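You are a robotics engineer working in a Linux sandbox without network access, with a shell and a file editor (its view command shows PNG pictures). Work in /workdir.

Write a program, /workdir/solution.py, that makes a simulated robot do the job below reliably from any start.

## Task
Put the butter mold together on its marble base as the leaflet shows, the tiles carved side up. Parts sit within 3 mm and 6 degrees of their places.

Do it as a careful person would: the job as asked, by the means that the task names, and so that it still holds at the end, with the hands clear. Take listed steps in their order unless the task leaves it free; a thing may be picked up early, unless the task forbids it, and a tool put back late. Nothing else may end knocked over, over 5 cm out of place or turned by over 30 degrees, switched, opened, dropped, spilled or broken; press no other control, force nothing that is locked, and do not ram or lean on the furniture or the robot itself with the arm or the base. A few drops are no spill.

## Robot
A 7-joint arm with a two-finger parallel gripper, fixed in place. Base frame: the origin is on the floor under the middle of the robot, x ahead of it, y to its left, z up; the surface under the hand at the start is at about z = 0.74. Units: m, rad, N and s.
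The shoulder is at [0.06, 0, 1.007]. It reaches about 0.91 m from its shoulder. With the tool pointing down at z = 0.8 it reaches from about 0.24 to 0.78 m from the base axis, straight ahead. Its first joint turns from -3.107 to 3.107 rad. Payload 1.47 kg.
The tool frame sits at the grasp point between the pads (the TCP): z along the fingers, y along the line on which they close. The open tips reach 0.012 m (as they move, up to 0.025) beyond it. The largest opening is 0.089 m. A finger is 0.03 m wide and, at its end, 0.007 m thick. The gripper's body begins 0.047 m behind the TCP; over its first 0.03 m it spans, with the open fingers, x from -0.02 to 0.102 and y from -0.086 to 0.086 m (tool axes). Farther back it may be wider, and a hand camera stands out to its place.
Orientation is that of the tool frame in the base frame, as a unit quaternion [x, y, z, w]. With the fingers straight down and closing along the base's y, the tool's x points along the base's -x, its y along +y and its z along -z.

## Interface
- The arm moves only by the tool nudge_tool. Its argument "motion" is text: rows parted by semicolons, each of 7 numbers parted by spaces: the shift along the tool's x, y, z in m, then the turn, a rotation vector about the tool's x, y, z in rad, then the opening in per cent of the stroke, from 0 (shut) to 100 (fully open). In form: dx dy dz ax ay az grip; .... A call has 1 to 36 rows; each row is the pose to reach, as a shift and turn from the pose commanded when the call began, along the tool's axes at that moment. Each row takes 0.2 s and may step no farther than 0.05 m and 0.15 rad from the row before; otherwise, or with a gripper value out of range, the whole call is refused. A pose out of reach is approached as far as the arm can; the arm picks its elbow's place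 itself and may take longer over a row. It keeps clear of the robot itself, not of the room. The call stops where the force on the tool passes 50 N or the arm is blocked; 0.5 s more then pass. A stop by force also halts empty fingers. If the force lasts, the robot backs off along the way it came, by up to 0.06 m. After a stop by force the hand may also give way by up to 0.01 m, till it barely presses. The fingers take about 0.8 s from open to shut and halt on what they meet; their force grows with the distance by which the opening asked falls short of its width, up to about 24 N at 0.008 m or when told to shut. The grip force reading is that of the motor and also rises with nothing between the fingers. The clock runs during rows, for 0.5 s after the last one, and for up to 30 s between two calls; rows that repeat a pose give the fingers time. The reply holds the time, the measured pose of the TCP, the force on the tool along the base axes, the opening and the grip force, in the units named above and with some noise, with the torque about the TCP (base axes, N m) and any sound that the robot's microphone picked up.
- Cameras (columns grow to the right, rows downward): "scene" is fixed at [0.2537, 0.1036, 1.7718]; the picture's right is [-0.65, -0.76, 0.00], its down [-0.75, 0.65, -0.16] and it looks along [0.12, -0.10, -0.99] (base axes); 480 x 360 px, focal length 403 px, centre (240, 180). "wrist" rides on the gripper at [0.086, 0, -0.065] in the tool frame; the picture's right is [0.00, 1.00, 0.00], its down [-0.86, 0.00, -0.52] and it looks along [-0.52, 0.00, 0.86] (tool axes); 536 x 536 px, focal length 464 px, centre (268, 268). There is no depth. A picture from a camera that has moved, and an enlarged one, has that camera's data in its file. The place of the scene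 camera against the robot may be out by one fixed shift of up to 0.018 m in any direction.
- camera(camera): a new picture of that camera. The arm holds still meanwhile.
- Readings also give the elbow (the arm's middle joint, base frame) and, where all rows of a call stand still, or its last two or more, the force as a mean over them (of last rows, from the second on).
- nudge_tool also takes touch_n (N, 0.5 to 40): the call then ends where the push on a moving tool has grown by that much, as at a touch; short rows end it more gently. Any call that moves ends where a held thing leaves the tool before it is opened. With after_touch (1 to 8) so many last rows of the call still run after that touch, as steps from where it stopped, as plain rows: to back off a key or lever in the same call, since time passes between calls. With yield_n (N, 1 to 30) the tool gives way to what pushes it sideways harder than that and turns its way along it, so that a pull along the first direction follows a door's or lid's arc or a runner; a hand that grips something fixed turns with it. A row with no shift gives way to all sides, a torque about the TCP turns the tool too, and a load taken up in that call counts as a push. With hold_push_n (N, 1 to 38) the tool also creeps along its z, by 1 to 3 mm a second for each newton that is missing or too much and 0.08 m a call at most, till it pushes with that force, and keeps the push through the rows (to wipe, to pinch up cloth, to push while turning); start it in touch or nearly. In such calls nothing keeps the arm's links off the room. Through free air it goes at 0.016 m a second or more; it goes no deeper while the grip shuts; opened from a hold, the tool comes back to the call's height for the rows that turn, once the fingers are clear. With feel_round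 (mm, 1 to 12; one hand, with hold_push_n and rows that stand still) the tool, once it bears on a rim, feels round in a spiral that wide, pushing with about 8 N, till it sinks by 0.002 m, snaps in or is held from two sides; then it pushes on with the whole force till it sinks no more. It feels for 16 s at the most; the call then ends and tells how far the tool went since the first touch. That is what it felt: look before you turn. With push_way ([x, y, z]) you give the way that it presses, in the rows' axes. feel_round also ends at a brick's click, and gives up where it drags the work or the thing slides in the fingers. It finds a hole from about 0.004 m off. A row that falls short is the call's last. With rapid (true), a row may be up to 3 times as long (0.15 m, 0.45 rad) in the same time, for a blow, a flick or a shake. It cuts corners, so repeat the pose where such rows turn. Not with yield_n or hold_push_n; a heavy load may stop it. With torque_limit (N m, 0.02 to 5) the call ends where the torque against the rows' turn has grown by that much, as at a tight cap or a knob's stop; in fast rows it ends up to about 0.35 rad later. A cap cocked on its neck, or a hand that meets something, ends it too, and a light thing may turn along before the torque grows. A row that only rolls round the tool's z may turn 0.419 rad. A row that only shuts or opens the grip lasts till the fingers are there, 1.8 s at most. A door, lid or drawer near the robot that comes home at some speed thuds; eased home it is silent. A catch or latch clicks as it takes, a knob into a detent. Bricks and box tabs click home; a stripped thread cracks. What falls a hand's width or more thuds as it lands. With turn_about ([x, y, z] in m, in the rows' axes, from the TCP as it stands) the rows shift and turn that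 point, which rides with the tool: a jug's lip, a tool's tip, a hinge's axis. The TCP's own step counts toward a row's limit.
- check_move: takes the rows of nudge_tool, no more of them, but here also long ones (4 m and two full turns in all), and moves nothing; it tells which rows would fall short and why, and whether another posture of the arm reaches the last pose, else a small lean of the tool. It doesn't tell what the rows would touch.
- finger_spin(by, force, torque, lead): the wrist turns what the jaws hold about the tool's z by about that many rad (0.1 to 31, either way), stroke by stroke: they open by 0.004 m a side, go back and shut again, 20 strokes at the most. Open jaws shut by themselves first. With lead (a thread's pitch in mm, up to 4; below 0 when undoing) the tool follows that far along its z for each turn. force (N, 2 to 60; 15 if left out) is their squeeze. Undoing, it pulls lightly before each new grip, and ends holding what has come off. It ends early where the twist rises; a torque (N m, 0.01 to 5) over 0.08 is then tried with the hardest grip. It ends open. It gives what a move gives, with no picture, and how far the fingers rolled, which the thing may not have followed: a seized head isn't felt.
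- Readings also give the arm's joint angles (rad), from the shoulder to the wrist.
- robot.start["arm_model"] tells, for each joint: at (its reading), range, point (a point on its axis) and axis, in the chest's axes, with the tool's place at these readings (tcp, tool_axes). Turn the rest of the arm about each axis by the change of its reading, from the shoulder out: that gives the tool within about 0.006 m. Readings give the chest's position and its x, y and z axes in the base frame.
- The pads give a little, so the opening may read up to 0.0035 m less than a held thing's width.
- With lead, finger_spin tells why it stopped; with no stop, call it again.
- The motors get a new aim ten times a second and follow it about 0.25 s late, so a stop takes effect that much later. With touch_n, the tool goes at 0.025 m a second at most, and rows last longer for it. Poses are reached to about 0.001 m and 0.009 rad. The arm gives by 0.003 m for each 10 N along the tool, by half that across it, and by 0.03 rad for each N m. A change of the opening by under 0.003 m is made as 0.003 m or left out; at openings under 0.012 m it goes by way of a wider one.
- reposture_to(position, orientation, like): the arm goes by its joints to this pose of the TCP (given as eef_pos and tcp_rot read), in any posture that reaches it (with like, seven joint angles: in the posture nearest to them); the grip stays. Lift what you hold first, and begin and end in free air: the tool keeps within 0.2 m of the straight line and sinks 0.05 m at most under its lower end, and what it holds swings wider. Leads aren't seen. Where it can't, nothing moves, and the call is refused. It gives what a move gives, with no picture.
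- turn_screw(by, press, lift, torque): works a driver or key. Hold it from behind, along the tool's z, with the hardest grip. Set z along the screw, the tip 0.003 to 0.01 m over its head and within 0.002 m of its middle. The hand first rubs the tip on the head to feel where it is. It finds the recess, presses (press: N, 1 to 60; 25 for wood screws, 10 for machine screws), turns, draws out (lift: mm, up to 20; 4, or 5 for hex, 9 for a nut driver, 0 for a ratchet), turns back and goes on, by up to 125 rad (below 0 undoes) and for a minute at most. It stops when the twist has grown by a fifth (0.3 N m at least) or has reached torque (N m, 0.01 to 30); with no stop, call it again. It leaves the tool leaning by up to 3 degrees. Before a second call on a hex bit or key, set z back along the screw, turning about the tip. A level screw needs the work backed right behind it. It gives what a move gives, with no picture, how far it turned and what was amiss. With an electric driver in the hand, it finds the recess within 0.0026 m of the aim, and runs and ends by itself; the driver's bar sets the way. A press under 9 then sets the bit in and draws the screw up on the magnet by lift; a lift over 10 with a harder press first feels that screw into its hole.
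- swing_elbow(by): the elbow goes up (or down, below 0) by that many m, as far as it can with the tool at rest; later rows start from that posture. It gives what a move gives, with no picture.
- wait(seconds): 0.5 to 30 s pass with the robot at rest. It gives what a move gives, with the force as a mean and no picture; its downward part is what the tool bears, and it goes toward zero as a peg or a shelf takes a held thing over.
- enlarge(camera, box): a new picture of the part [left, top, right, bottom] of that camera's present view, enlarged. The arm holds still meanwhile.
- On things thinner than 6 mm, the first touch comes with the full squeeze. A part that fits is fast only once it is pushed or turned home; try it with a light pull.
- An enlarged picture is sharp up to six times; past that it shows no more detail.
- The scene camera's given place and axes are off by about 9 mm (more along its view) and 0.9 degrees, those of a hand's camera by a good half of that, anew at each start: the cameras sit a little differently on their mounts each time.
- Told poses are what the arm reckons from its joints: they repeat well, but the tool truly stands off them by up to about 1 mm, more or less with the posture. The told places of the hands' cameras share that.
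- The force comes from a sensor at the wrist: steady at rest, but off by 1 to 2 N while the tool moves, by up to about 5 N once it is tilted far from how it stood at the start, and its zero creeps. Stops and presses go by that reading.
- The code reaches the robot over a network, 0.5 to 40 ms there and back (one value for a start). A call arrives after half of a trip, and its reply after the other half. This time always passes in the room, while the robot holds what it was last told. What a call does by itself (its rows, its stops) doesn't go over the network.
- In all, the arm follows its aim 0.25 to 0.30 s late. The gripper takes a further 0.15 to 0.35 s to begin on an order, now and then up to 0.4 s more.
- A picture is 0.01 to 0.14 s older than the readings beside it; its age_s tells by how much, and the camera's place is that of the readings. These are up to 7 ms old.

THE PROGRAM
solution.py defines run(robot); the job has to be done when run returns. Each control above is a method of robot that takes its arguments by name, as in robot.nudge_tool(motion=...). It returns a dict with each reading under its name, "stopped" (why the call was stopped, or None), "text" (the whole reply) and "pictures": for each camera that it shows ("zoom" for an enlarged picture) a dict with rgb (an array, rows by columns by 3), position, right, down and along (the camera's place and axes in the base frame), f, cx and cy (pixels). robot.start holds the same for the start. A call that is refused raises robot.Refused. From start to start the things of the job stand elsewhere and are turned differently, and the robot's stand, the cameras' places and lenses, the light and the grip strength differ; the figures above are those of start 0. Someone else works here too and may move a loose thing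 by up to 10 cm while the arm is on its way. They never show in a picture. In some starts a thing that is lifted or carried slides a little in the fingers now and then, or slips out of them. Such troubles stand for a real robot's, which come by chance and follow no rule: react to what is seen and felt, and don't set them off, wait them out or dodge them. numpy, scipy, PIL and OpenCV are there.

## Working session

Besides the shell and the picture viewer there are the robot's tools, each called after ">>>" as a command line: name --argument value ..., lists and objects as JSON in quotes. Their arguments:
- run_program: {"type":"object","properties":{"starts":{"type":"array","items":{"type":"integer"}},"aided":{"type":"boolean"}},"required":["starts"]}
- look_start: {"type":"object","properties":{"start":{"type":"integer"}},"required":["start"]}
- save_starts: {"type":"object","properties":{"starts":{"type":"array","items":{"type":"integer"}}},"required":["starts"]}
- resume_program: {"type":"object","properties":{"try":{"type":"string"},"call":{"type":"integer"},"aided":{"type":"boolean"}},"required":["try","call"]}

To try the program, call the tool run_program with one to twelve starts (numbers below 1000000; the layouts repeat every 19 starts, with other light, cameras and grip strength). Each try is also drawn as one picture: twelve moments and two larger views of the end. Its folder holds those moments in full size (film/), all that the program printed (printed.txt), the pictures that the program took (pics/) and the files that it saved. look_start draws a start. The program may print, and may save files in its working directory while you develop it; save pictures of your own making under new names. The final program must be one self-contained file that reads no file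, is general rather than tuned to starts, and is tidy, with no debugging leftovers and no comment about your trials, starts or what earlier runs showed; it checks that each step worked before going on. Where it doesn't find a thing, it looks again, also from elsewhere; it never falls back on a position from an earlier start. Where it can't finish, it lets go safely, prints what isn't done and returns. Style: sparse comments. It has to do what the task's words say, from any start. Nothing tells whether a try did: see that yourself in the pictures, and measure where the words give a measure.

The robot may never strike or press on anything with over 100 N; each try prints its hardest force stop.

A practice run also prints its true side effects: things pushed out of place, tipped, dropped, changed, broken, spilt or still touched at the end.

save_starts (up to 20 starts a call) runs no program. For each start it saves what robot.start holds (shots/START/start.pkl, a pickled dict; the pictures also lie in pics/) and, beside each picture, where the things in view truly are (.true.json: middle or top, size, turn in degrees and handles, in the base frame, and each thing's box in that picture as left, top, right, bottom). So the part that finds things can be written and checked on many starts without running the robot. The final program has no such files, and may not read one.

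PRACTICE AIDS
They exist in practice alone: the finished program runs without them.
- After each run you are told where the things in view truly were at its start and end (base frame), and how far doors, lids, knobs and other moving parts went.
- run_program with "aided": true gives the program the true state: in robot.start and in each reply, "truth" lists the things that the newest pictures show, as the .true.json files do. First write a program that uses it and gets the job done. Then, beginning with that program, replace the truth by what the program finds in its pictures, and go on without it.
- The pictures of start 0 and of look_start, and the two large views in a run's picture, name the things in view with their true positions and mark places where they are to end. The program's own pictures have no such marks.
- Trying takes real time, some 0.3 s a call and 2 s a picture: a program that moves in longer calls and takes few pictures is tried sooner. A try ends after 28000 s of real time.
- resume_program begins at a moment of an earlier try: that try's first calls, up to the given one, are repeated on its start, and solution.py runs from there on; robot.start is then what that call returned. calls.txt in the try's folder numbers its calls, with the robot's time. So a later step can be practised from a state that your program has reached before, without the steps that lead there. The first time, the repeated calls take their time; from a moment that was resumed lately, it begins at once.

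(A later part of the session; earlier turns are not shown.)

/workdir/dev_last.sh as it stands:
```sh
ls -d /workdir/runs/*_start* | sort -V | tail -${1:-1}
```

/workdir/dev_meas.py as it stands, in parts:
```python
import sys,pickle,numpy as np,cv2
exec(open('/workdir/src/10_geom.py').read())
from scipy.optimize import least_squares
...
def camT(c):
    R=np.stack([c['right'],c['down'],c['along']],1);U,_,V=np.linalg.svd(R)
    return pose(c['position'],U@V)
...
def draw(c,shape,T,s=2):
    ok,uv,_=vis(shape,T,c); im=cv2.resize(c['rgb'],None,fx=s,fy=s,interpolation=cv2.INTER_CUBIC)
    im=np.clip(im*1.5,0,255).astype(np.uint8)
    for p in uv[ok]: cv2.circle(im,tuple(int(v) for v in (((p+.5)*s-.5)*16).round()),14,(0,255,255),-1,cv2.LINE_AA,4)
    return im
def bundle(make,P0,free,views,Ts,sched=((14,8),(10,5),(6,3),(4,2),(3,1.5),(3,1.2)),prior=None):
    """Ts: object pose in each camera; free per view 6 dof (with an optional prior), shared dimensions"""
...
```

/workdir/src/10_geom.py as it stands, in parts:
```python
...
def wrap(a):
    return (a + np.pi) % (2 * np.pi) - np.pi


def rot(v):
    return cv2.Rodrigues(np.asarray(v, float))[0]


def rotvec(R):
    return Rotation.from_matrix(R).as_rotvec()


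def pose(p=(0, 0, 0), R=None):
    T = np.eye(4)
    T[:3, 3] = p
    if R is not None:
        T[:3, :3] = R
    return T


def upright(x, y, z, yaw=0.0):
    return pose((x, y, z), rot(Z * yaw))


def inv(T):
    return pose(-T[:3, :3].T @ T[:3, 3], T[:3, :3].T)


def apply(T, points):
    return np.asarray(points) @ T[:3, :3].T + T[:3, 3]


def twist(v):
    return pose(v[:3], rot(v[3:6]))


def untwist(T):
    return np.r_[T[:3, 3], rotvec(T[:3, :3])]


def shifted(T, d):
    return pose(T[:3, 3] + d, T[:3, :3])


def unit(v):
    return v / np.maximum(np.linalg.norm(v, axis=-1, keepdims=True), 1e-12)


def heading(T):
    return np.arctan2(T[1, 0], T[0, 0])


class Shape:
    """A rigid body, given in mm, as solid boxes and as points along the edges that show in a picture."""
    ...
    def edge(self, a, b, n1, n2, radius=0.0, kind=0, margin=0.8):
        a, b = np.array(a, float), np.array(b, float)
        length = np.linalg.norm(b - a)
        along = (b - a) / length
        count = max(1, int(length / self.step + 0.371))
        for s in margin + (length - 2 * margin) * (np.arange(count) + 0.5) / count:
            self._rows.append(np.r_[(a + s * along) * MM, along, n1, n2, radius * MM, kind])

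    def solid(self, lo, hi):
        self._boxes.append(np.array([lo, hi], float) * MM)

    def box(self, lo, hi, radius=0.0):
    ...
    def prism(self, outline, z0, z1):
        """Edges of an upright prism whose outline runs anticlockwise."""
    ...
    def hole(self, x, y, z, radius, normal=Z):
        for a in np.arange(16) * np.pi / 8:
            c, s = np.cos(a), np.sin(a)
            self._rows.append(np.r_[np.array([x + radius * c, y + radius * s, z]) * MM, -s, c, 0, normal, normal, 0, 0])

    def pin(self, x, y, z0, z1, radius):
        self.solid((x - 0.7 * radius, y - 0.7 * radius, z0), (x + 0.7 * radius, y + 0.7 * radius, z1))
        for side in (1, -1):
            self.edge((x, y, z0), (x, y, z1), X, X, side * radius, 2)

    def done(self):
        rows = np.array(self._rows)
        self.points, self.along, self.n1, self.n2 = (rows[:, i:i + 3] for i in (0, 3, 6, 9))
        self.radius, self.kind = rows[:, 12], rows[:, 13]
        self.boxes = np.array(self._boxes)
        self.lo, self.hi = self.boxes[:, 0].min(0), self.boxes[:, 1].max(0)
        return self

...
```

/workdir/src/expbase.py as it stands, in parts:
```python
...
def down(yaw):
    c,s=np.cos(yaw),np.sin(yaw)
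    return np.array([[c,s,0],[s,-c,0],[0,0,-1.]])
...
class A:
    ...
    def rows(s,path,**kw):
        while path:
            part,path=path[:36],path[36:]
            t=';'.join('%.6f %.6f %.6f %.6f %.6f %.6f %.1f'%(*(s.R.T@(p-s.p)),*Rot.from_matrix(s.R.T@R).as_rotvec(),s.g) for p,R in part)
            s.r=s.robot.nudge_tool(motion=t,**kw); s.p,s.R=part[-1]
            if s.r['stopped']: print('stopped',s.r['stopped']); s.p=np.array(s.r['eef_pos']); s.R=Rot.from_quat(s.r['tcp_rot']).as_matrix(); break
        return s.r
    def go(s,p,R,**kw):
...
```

```bash
cd /workdir; cat > /tmp/m2.py <<'E'
exec(open('/workdir/dev_meas.py').read())
L=pickle.load(open('/workdir/runs/008_start4/log.pkl','rb'))
x=pickle.load(open('/tmp/he.pkl','rb')); E=twist(x[4:])
def mk_side(p):
    s=Shape(); Lh,t,H,d=p['L'],p['t'],p['H'],p['d']
    g=[(-p['xe'],p['we']),(-p['xd'],p['wd']),(p['xd'],p['wd']),(p['xe'],p['we'])]
    o=[(-Lh,-t)]
    for c,w in g: o+=[(c-w/2,-t),(c-w/2,-t+d),(c+w/2,-t+d),(c+w/2,-t)]
    o+=[(Lh,-t),(Lh,t),(-Lh,t)]
    s.prism(o,0,H); s.solid((-Lh,-t+d,0),(Lh,t,H))
    xs=[-Lh]+[c+k*w/2 for c,w in g for k in(-1,1)]+[Lh]
    for a,b in zip(xs[::2],xs[1::2]): s.solid((a,-t,0),(b,t,H))
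    for i in(-1,1): s.hole(i*p['hx'],p['hy'],H,p['hr'])
    return s.done()
def mk_tile(p):
    s=Shape(); s.box((-p['a'],-p['b'],0),(p['a'],p['b'],p['H']),p['r']); return s.done()
def mk_clamp(p):
    s=Shape(); s.box((-p['a'],-p['b'],p['z']),(p['a'],p['b'],p['H']),p['r'])
    for i in(-1,1): s.pin(0,i*p['py'],3,16,p['pr'])
    return s.done()
def mk_presser(p):
    s=Shape()
    for i in(-1,0,1): s.box((i*p['pitch']-p['a'],-p['b'],0),(i*p['pitch']+p['a'],p['b'],p['h']),p['r'])
    s.box((-p['L'],-p['W'],p['z']),(p['L'],p['W'],p['H']),p['R'])
    return s.done()
def mk_rack(p):
    s=Shape()
    for i,t in enumerate([p['te'],p['te'],p['td'],p['td']]): s.box((-100+40*i-t/2,-p['w'],5),(-100+40*i+t/2,p['w'],p['H']),p['r'])
    s.solid((-120,-40,0),(120,40,16))
    s.edge((-120,-40,16),(-120,40,16),-X,Z); s.edge((120,-40,16),(120,40,16),X,Z)
    for j in (-1,1):
        s.edge((-120,40*j,16),(120,40*j,16),Y*j,Z)
    return s.done()
jobs=dict(
side=(mk_side,dict(L=99,t=6.5,H=48,d=4,xe=73,we=10,xd=23.5,wd=6,hx=89,hy=0,hr=3.2),('side','sideend','sideendz'),upright(.33,.24,.74,np.radians(-175))),
tile=(mk_tile,dict(a=20.5,b=20.5,H=16,r=1),('tile','tilez'),upright(.538,.099,.74,np.radians(107))),
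clamp=(mk_clamp,dict(a=6,b=34,z=20,H=30,r=1.5,py=27.5,pr=2.7),('clamp','clampz'),upright(.548,-.082,.74,np.radians(9))),
presser=(mk_presser,dict(pitch=47,a=20.3,b=20.3,h=38,r=2,L=70,W=12,z=42,H=58,R=4),('presser',),upright(.323,-.289,.74,np.radians(139))),
rack=(mk_rack,dict(te=9,td=5,w=24.5,H=53,r=1),('holder','boards'),upright(.45,-.28,.74,np.radians(-90))))
ims=[]
for name in sys.argv[1:]:
    mk,P0,tags,B=jobs[name]
    views=[l[1] for l in L if l[0] in tags]
    cams=[camT(c)@E for c in views]
    Ts=[inv(c)@B for c in cams]
    P,Ts=bundle(mk,P0,list(P0),views,Ts,sched=((6,4),(8,4),(6,3),(6,3),(4,2),(4,2),(3,1.5),(3,1.2),(3,1.2)),prior=[.001,.001,.0002,.002,.002,.01])
    print(name,np.array([np.r_[(c@T)[:3,3]*1000,np.degrees(heading(c@T))] for c,T in zip(cams,Ts)]).std(0),np.array([np.r_[(c@T)[:3,3]*1000,np.degrees(heading(c@T))] for c,T in zip(cams,Ts)]).mean(0))
    ims.append([draw(views[i],mk(P),Ts[i],1) for i in (len(views)-3,len(views)-1)])
Image.fromarray(np.hstack([np.vstack(i) for i in ims])).save('/workdir/v/a.png')
E
python3 /tmp/m2.py tile clamp; cp v/a.png v/b.png;  python3 /tmp/m2.py side presser rack
```

```text
{'a': 20.36, 'b': 20.33, 'H': 15.91, 'r': 0.83} med res [0.2  0.13 0.2  0.2  0.26 0.15 0.32 0.09]
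tile [0.31 0.27 0.03 0.15] [537.38  99.53 740.01 107.32]
{'a': 5.93, 'b': 33.96, 'z': 17.73, 'H': 29.64, 'r': 1.81, 'py': 27.52, 'pr': 2.94} med res [0.17 0.18 0.15 0.14 0.26 0.31 0.16 0.13]
clamp [0.2  0.2  0.03 0.08] [548.22 -81.3  740.     8.84]
{'L': 99.0, 't': 6.47, 'H': 47.63, 'd': 3.78, 'xe': 72.56, 'we': 9.9, 'xd': 23.53, 'wd': 5.77, 'hx': 89.13, 'hy': -0.01, 'hr': 3.12} med res [0.18 0.18 0.4  0.4  0.32 0.27 0.17 0.27 0.33 0.3  0.34 0.29]
side [0.38 0.22 0.04 0.06] [ 329.9   240.16  740.01 -175.16]
{'pitch': 46.81, 'a': 20.34, 'b': 20.05, 'h': 39.78, 'r': 1.21, 'L': 69.8, 'W': 10.92, 'z': 39.97, 'H': 58.36, 'R': 4.36} med res [0.18 0.17 0.21 0.28]
presser [0.24 0.16 0.03 0.01] [ 322.74 -288.07  740.    139.61]
{'te': 9.1, 'td': 5.09, 'w': 24.17, 'H': 53.14, 'r': 0.13} med res [0.36 0.27 0.34 0.41 0.42 0.33 0.37 0.28]
rack [0.36 0.19 0.08 0.08] [ 449.42 -279.18  739.91  -89.86]
```

View /workdir/v/a.png

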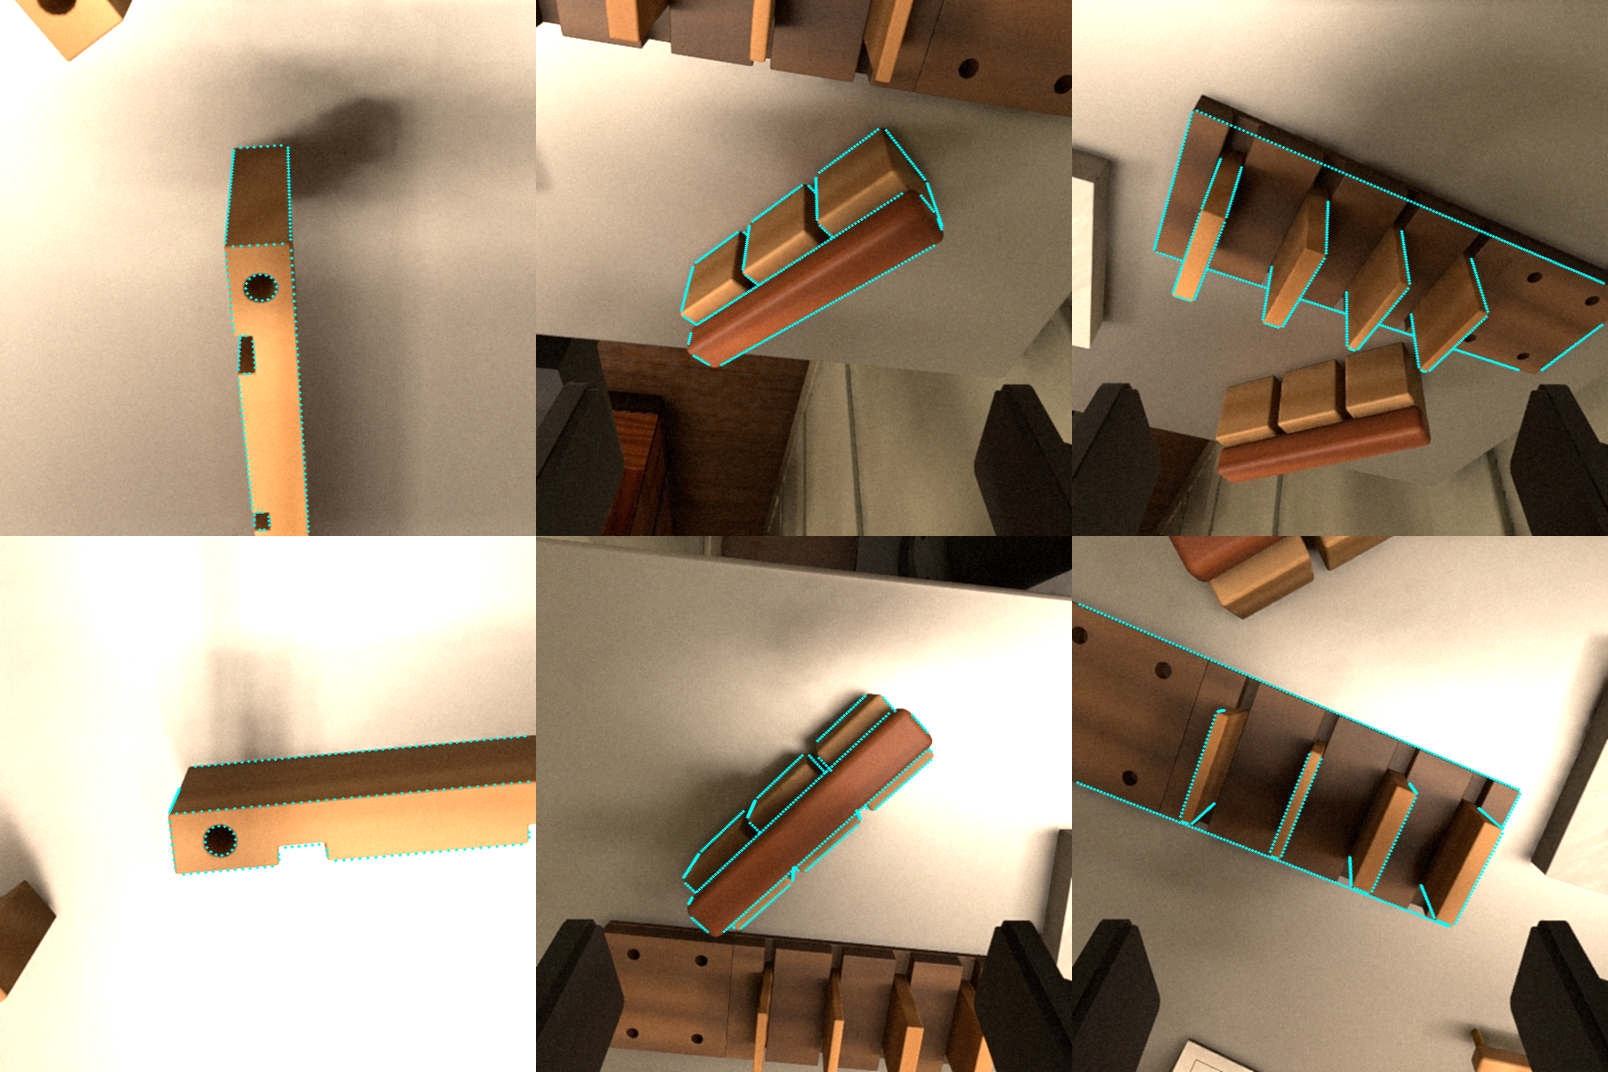

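View /workdir/v/b.png

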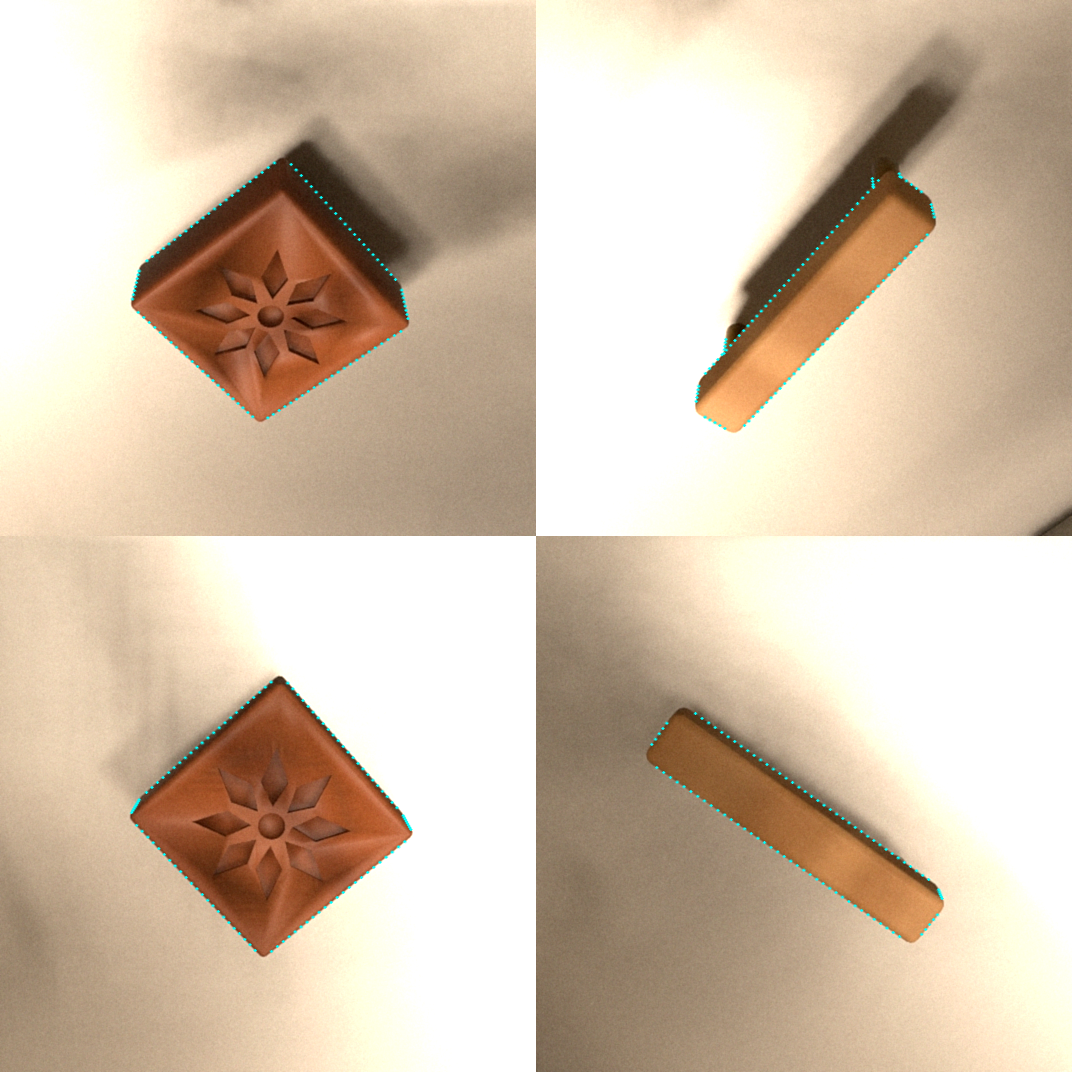

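```bash
cd /workdir; cat src/expbase.py > solution.py; cat >> solution.py <<'E'
def run(robot):
    a=A(robot)
    a.go([0.45,0.22,0.9],down(2.)); a.go([0.45,0.185,0.9],down(2.))
    P=[0.55,0.22]
    for g in (100,80,65,55,46,35,25,15,6,0):
        a.g=g; a.go([*P,0.78],down(2.)); a.go(a.p,a.R)
        z0=0.77
        a.go([*P,z0],down(2.))
        r=a.rows([(np.array([*P,z0-0.001*k]),down(2.)) for k in range(1,26)],touch_n=2)
        w=robot.wait(seconds=0.5)
        print(g,r['grip_width'],r['eef_pos'],r['force'],w['eef_pos'],w['force'],r['time'])
    print(r['text'])
    a.go([*P,0.85],down(2.)); print(a.r['eef_pos'],a.r['tcp_rot'],Rot.from_matrix(a.R).as_quat())
    a.go([0.3,0.4,0.85],down(1.)); print(a.r['eef_pos'],a.r['tcp_rot'],Rot.from_matrix(a.R).as_quat())
    a.go([0.3,-0.4,0.9],down(1.)); print(a.r['eef_pos'],a.r['tcp_rot'],Rot.from_matrix(a.R).as_quat())
    print(robot.check_move(motion='0.1 0 0 0 0 0 0;0.1 0.5 0 0 0 0 0'))
    print(robot.start['arm_model'])
E
```

```text
(no output)
```

>>> run_program --starts '[4]'

```text
start 4: the program ran to its end; ended at 80 s after 57 calls; force stops 0; side effects: none; picture: runs/009_start4/film.png
truly, at the start (base frame, m): marble mold base middle [0.373, -0.017, 0.758], turned -85.0 degrees; carved tile middle [0.235, 0.102, 0.748], turned -53.0 degrees; carved tile middle [0.267, 0.005, 0.748], turned -91.0 degrees; carved tile middle [0.538, 0.099, 0.748], turned 107.0 degrees; grooved side middle [0.548, 0.335, 0.764], turned 37.0 degrees; grooved side middle [0.33, 0.24, 0.764], turned -175.0 degrees; end board middle [0.45, -0.18, 0.769], turned -90.0 degrees; end board middle [0.45, -0.22, 0.769], turned -90.0 degrees; thin divider middle [0.45, -0.26, 0.769], turned -90.0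 degrees; thin divider middle [0.45, -0.3, 0.769], turned -90.0 degrees; pinned clamp middle [0.548, -0.082, 0.755], turned 9.0 degrees; pinned clamp middle [0.549, -0.392, 0.755], turned -162.0 degrees; triple presser middle [0.323, -0.289, 0.769], turned 139.0 degrees; slotted holder middle [0.45, -0.28, 0.748], turned -90.0 degrees
truly, at the end (base frame, m): marble mold base middle [0.373, -0.017, 0.758], turned -85.0 degrees; carved tile middle [0.235, 0.102, 0.748], turned -53.0 degrees; carved tile middle [0.267, 0.005, 0.748], turned -91.0 degrees; carved tile middle [0.538, 0.099, 0.748], turned 107.0 degrees; grooved side middle [0.548, 0.335, 0.764], turned 37.0 degrees; grooved side middle [0.33, 0.24, 0.764], turned -175.0 degrees; end board middle [0.45, -0.18, 0.769], turned -90.0 degrees; end board middle [0.45, -0.22, 0.769], turned -90.0 degrees; thin divider middle [0.45, -0.26, 0.769], turned -90.0 degrees; thin divider middle [0.45, -0.3, 0.769], turned -90.0 degrees; pinned clamp middle [0.548, -0.082, 0.755], turned 9.0 degrees; pinned clamp middle [0.549, -0.392, 0.755], turned -162.0 degrees; triple presser middle [0.323, -0.289, 0.769], turned 139.0 degrees; slotted holder middle [0.45, -0.28, 0.748], turned -90.0 degrees
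truly, parts that move: red mailer right lid wing turns from 90 (shut) to 0 (open) degrees: 0 at the start, 0 to 0 on the way, 0 at the end
ol got
15 0.0131 [0.5504, 0.2201, 0.7655] [-0.1, 0.2, 0.7] [0.5504, 0.2201, 0.7655] [-0.2, 0.4, 0.3] 59.5
stopped stopped in row 7: the force on the tool changed by as much as was asked; the commanded pose now lies on the row's line, as far along as the tool got
6 0.0061 [0.5498, 0.22, 0.7652] [0.0, 0.2, 0.7] [0.5498, 0.22, 0.7652] [0.0, 0.2, 0.3] 65.3
stopped stopped in row 8: the force on the tool changed by as much as was asked; the commanded pose now lies on the row's line, as far along as the tool got
0 0.0 [0.5496, 0.2198, 0.7645] [0.0, -0.2, 0.6] [0.5497, 0.2198, 0.7645] [0.0, -0.2, 0.3] 71.2
time: 71.2
eef_pos: [0.5496, 0.2198, 0.7645]
tcp_rot: [0.539, 0.842, 0.001, 0.0]
force: [0.0, -0.2, 0.6]
torque: [0.02, 0.03, 0.01]
grip_width: 0.0
finger_force: 21.6
joint angles: [0.229, 0.527, 0.202, 1.967, -0.166, 0.661, -1.468]
elbow: [0.2438, 0.0542, 1.2341]
joints allow a turn about the tool's z of: [5.236, -2.094]
chest position: [0.0, 0.0002, 1.0071]
chest axes: [[1.0, 0.0, 0.0], [0.0, 1.0, 0.0], [0.0, 0.0, 1.0]]
stopped in row 8: the force on the tool changed by as much as was asked; the commanded pose now lies on the row's line, as far along as the tool got
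[0.5502, 0.2203, 0.8508] [0.539, 0.842, 0.001, 0.0] [0.54 0.84 0.   0.  ]
[0.3002, 0.4013, 0.8501] [0.878, 0.478, 0.0, 0.002] [0.88 0.48 0.   0.  ]
[0.2996, -0.3995, 0.9021] [0.878, 0.479, -0.001, 0.0] [0.88 0.48 0.   0.  ]
{'stopped': None, 'text': 'would fall short: row 2 (row 2: the arm is stretched; short by 0.216 m and 0.0 rad; no clear posture reaches the last pose from here)', 'would fall short': 'row 2 (row 2: the arm is stretched; short by 0.216 m and 0.0 rad; no clear posture reaches the last pose from here)', 'pictures': {}}
{'at': [-1.05348, -0.0637, -0.02513, 1.94133, -0.00175, 1.26327, 2.06403], 'range': [[-3.05433, 3.05433], [-2.02458, 2.05949], [-3.05433, 3.05433], [-0.05236, 3.15905], [-3.05433, 3.05433], [-1.65806, 3.10669], [-3.05433, 3.05433]], 'point': [[0.06, 0.0, 0.0], [0.06, 0.0, 0.0], [0.0508, 0.0162, 0.2924], [0.0755, -0.03, 0.2957], [0.2409, -0.3383, 0.2662], [0.2409, -0.3383, 0.2662], [0.2769, -0.4053, 0.1692]], 'axis': [[0.0, 0.0, 1.0], [0.8692, 0.4945, 0.0], [-0.0315, 0.0554, 0.998], [0.8813, 0.4725, 0.0016], [0.4509, -0.8399, -0.302], [0.8811, 0.473, -0.0001], [0.0002, -0.0006, -1.0]], 'slides': [False, False, False, False, False, False, False], 'tcp': [0.2769, -0.4054, 0.0194], 'tool_axes': [[-1.0, 0.0005, -0.0002], [0.0005, 1.0, -0.0006], [0.0002, -0.0006, -1.0]]}
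```

```bash
cd $(bash /workdir/dev_last.sh); grep -v '^stopped' printed.txt | head -12; grep '^stopped' printed.txt | head -1
```

```text
100 0.0888 [0.5501, 0.2196, 0.7525] [-0.2, -0.3, 0.5] [0.5501, 0.2197, 0.7526] [-0.2, -0.1, 0.0] 16.9
80 0.0707 [0.5501, 0.2202, 0.7586] [0.1, 0.1, 0.6] [0.5501, 0.2202, 0.7586] [-0.1, -0.1, 0.5] 24.2
65 0.0579 [0.5497, 0.2203, 0.7617] [0.2, -0.1, 0.3] [0.5496, 0.2203, 0.7617] [0.1, 0.0, 0.2] 30.5
55 0.0488 [0.5501, 0.2196, 0.7632] [0.3, 0.2, 0.6] [0.55, 0.2196, 0.7632] [0.2, 0.2, 0.5] 36.9
46 0.0408 [0.5503, 0.2199, 0.7644] [0.2, 0.0, 1.1] [0.5503, 0.2198, 0.7644] [0.4, 0.0, 1.2] 42.7
35 0.0307 [0.5497, 0.2201, 0.7653] [-0.4, -0.1, 0.5] [0.5498, 0.2201, 0.7653] [-0.2, 0.0, 0.2] 48.4
25 0.0221 [0.55, 0.2198, 0.7655] [0.0, 0.2, 0.3] [0.5499, 0.2197, 0.7655] [0.0, 0.2, 0.2] 54.0
15 0.0131 [0.5504, 0.2201, 0.7655] [-0.1, 0.2, 0.7] [0.5504, 0.2201, 0.7655] [-0.2, 0.4, 0.3] 59.5
6 0.0061 [0.5498, 0.22, 0.7652] [0.0, 0.2, 0.7] [0.5498, 0.22, 0.7652] [0.0, 0.2, 0.3] 65.3
0 0.0 [0.5496, 0.2198, 0.7645] [0.0, -0.2, 0.6] [0.5497, 0.2198, 0.7645] [0.0, -0.2, 0.3] 71.2
time: 71.2
eef_pos: [0.5496, 0.2198, 0.7645]
stopped stopped in row 20: the force on the tool changed by as much as was asked; the commanded pose now lies on the row's line, as far along as the tool got
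```

```bash
cd /workdir; cat > src/40_arm.py <<'E'

# ---------------------------------------------------------------- arm

STROKE = 0.0889
SHOULDER = np.array([0.06, 0.0])


def hand(p, yaw, lean=0.0):
    """Tool pose with the fingers down, x along yaw, the tips swung towards x by lean."""
    c, s = np.cos(yaw), np.sin(yaw)
    return pose(p, np.array([[c, s, 0], [s, -c, 0], [0, 0, -1.0]]) @ rot(Y * lean))


def hand_yaw(T):
    return np.arctan2(T[1, 0] + T[0, 1], T[0, 0] - T[1, 1])


def bearing(p):
    return np.arctan2(p[1] - SHOULDER[1], p[0] - SHOULDER[0])


def radius_of(p):
    return np.hypot(*(np.asarray(p)[:2] - SHOULDER))


def polar(angle, radius, z):
    return np.array([SHOULDER[0] + radius * np.cos(angle), SHOULDER[1] + radius * np.sin(angle), z])


class Arm:
    """Keeps track of the commanded pose and turns poses in the base frame into rows."""

    def __init__(self, robot):
        self.robot, self.reading, self.opening = robot, robot.start, STROKE
        self.aim = self.measured()
        model = robot.start["arm_model"]
        chest = np.array(robot.start["chest position"])
        self.q0, self.limits = np.array(model["at"]), np.array(model["range"])
        self.pivots, self.axes = np.array(model["point"]) + chest, unit(np.array(model["axis"]))
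        self.tool0 = pose(model["tcp"] + chest, nearest_rotation(np.array(model["tool_axes"]).T))

    def measured(self):
        return pose(self.reading["eef_pos"], Rotation.from_quat(self.reading["tcp_rot"]).as_matrix())

    @property
    def width(self):
        return self.reading["grip_width"]

    @property
    def force(self):
        return np.array(self.reading["force"])

    def forward(self, q):
        T, axes, pivots = np.eye(4), [], []
        for axis, pivot, angle in zip(self.axes, self.pivots, q - self.q0):
            axes.append(T[:3, :3] @ axis)
            pivots.append(apply(T, pivot))
            R = rot(axis * angle)
            T = T @ pose(pivot - R @ pivot, R)
        T = T @ self.tool0
        return T, np.vstack([np.cross(axes, T[:3, 3] - pivots).T, np.array(axes).T])

    def joints(self, T):
        """Elbow-up joint angles for a tool pose, or None where it is out of reach."""
        angle = bearing(T[:3, 3] - 0.15 * T[:3, 2])
        q = np.array([angle, 0.3, 0.0, 1.9, 0.0, 0.9, wrap(angle - hand_yaw(T))])
        free = [0, 1, 3, 4, 5, 6]
        for _ in range(30):
            now, J = self.forward(q)
            error = np.r_[T[:3, 3] - now[:3, 3], rotvec(T[:3, :3] @ now[:3, :3].T)]
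            if np.abs(error).max() < 3e-4:
                q[6] = wrap(q[6])
                return q if np.all((q > self.limits[:, 0]) & (q < self.limits[:, 1])) else None
            J = J[:, free]
            step = J.T @ np.linalg.solve(J @ J.T + 2e-5 * np.eye(6), error)
            q[free] += step * min(1, 0.4 / np.abs(step).max())
        return None

    def send(self, path, **options):
        """Run through the poses; returns why the arm stopped early, or None."""
        percent = np.clip(100 * self.opening / STROKE, 0, 100)
        for i in range(0, len(path), 36):
            part = path[i:i + 36]
            rows = (" ".join("%.6f" % v for v in untwist(inv(self.aim) @ T)) + " %.1f" % percent for T in part)
            self.reading = self.robot.nudge_tool(motion="; ".join(rows), **options)
            self.aim = part[-1]
            if self.reading["stopped"]:
                self.aim = self.measured()
                return self.reading["stopped"]
        return None

    def between(self, A, B, step):
        d = untwist(inv(A) @ B)
        count = int(max(np.linalg.norm(d[:3]) / step, np.linalg.norm(d[3:]) / 0.13)) + 1
        return [A @ twist(d * k / count) for k in range(1, count + 1)]

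    def line(self, T, step=0.03, **options):
        return self.send(self.between(self.aim, T, step), **options)

    def sweep(self, A, B):
        """Poses along an arc about the shoulder, the wrist turning the way that its joint allows."""
        a0, a1 = bearing(A[:3, 3]), bearing(B[:3, 3])
        y0, y1 = hand_yaw(A), hand_yaw(B)
        q = self.joints(B)
        roll = wrap(a1 - y1) if q is None else q[6]
        turn = a1 - a0 - roll + self.reading["joint angles"][6]
        turn += wrap(y1 - y0 - turn)
        t0, t1 = (rotvec(hand(0, y)[:3, :3].T @ T[:3, :3]) for y, T in ((y0, A), (y1, B)))
        r0, r1 = radius_of(A[:3, 3]), radius_of(B[:3, 3])
        length = np.linalg.norm([(a1 - a0) * max(r0, r1), r1 - r0, B[2, 3] - A[2, 3]])
        count = int(max(length / 0.04, (abs(turn) + np.linalg.norm(t1 - t0)) / 0.14)) + 1
        return [hand(polar(a0 + (a1 - a0) * u, r0 + (r1 - r0) * u, A[2, 3] + (B[2, 3] - A[2, 3]) * u), y0 + turn * u)
                @ twist(np.r_[0, 0, 0, t0 + (t1 - t0) * u]) for u in np.arange(1, count + 1) / count]

    def grip(self, opening):
        self.opening = opening
        self.send([self.aim])

E
python3 - <<'E'
import re
p='/workdir/src/10_geom.py'; s=open(p).read()
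s=s.replace('''def pose(p=''','''def nearest_rotation(M):
    U, _, V = np.linalg.svd(M)
    return U @ V


def pose(p=''')
open(p,'w').write(s)
E
cat src/10_geom.py src/40_arm.py > solution.py; cat >> solution.py <<'E'
import pickle
def run(robot):
    a=Arm(robot); log=[]
    sc=robot.start['pictures']['scene']
    c=sc['position']+sc['along']*(0.74-sc['position'][2])/sc['along'][2]
    mid=bearing(c); print('mid',np.degrees(mid),c)
    plan=[(mid+d,0.30,0.45) for d in np.radians([-50,-17,17,50])]+[(mid+d,0.55,0.55) for d in np.radians([48,24,0,-24,-48])]
    if abs(bearing(a.aim[:3,3])-plan[0][0])>abs(bearing(a.aim[:3,3])-plan[3][0]): plan=[(2*mid-x,r,l) for x,r,l in plan]
    a.line(shifted(a.aim,Z*(1.07-a.aim[2,3])))
    for ang,r,lean in plan:
        T=hand(polar(ang,r,1.07),ang,lean)
        s=a.send(a.sweep(a.aim,T))
        p=robot.camera(camera='wrist')['pictures']['wrist']
        log.append(('survey',p,{k:v for k,v in a.reading.items() if k not in('pictures','text')}))
        e=untwist(inv(T)@a.measured())*1000
        if s or abs(e[:3]).max()>2: print(s,e.round(1),a.reading['joint angles'])
    print(a.reading['joint angles'],a.joints(T).round(2))
    pickle.dump(log,open('log.pkl','wb'))
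E
python3 - <<'E'
import pickle,json,numpy as np
exec(open('/workdir/src/10_geom.py').read()+open('/workdir/src/40_arm.py').read())
class R: start=pickle.load(open('/workdir/shots/0/start.pkl','rb'))
a=Arm(R)
for s in (1,2,4): 
    d=pickle.load(open(f'/workdir/shots/{s}/start.pkl','rb')); print(a.forward(np.array(d['joint angles']))[0][:3,3].round(4),d['eef_pos'])
for z in (0.768,0.80,0.85,0.9):
    for lean in (0,.15,.3,.45,.6,.8):
        ok=[(r,a.joints(hand(polar(0.5,r,z),0.5,lean))) for r in np.arange(0.1,0.95,0.01)]
        ok=[(r,q) for r,q in ok if q is not None]
        print(z,lean,'r %.2f..%.2f'%(ok[0][0],ok[-1][0]),'q4 at max %.2f, -1cm %.2f'%(ok[-1][1][3],ok[-2][1][3]),end=' | ')
    print()
for s in range(19):
    d=pickle.load(open(f'/workdir/shots/{s}/start.pkl','rb'));sc=d['pictures']['scene']
    c=sc['position']+sc['along']*(0.74-sc['position'][2])/sc['along'][2]
    t=[x for x in json.load(open(f'/workdir/shots/{s}/pics/000_scene.true.json'))['things'] if x['name'].split()[-1] in('tile','side','board','divider','clamp','presser')]
    b=np.degrees([bearing(x['centre'])-bearing(c) for x in t]); r=[radius_of(x['centre']) for x in t]
    print(s,'az %.0f..%.0f'%(b.min(),b.max()),'rmin %.2f'%min(r),[(x['name'].split()[-1],round(radius_of(x['centre']),3)) for x in t if radius_of(x['centre'])>.69])
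E
```

```text
[0.2835 0.2696 1.0182] [0.2837, 0.2693, 1.0173]
[0.3581 0.3307 1.0395] [0.358, 0.3313, 1.0399]
[ 0.277  -0.4052  1.0273] [0.2772, -0.4053, 1.0266]
0.768 0 r 0.21..0.72 q4 at max 0.65, -1cm 0.84 | 0.768 0.15 r 0.25..0.76 q4 at max 0.51, -1cm 0.77 | 0.768 0.3 r 0.28..0.79 q4 at max 0.63, -1cm 0.82 | 0.768 0.45 r 0.31..0.82 q4 at max 0.60, -1cm 0.80 | 0.768 0.6 r 0.32..0.84 q4 at max 0.68, -1cm 0.85 | 0.768 0.8 r 0.29..0.86 q4 at max 0.70, -1cm 0.86 | 
0.8 0 r 0.21..0.72 q4 at max 0.62, -1cm 0.82 | 0.8 0.15 r 0.25..0.76 q4 at max 0.49, -1cm 0.76 | 0.8 0.3 r 0.28..0.79 q4 at max 0.64, -1cm 0.83 | 0.8 0.45 r 0.31..0.82 q4 at max 0.64, -1cm 0.82 | 0.8 0.6 r 0.33..0.84 q4 at max 0.74, -1cm 0.89 | 0.8 0.8 r 0.33..0.87 q4 at max 0.58, -1cm 0.80 | 
0.85 0 r 0.18..0.71 q4 at max 0.73, -1cm 0.88 | 0.85 0.15 r 0.23..0.75 q4 at max 0.69, -1cm 0.86 | 0.85 0.3 r 0.27..0.79 q4 at max 0.57, -1cm 0.79 | 0.85 0.45 r 0.31..0.82 q4 at max 0.62, -1cm 0.82 | 0.85 0.6 r 0.34..0.85 q4 at max 0.51, -1cm 0.77 | 0.85 0.8 r 0.36..0.87 q4 at max 0.71, -1cm 0.87 | 
0.9 0 r 0.10..0.71 q4 at max 0.43, -1cm 0.74 | 0.9 0.15 r 0.16..0.74 q4 at max 0.73, -1cm 0.88 | 0.9 0.3 r 0.23..0.78 q4 at max 0.67, -1cm 0.84 | 0.9 0.45 r 0.29..0.81 q4 at max 0.74, -1cm 0.89 | 0.9 0.6 r 0.33..0.84 q4 at max 0.73, -1cm 0.88 | 0.9 0.8 r 0.37..0.87 q4 at max 0.73, -1cm 0.89 | 
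0 az -40..48 rmin 0.25 []
1 az -46..35 rmin 0.37 [('tile', np.float64(0.71)), ('clamp', np.float64(0.715))]
2 az -41..28 rmin 0.39 [('side', np.float64(0.739)), ('clamp', np.float64(0.715))]
3 az -28..38 rmin 0.38 [('tile', np.float64(0.729))]
4 az -40..49 rmin 0.20 []
5 az -30..45 rmin 0.27 []
6 az -40..58 rmin 0.38 []
7 az -49..44 rmin 0.25 []
8 az -32..45 rmin 0.28 []
9 az -35..54 rmin 0.22 []
10 az -46..56 rmin 0.24 []
11 az -23..38 rmin 0.36 [('tile', np.float64(0.69))]
12 az -30..38 rmin 0.38 [('tile', np.float64(0.713)), ('tile', np.float64(0.81))]
13 az -49..44 rmin 0.26 []
14 az -38..38 rmin 0.28 [('clamp', np.float64(0.729))]
15 az -43..39 rmin 0.34 [('tile', np.float64(0.824))]
16 az -32..27 rmin 0.39 [('tile', np.float64(0.755))]
17 az -32..28 rmin 0.39 [('tile', np.float64(0.793)), ('tile', np.float64(0.712)), ('side', np.float64(0.755)), ('clamp', np.float64(0.701))]
18 az -38..30 rmin 0.44 [('tile', np.float64(0.711)), ('side', np.float64(0.72)), ('divider', np.float64(0.691))]
```

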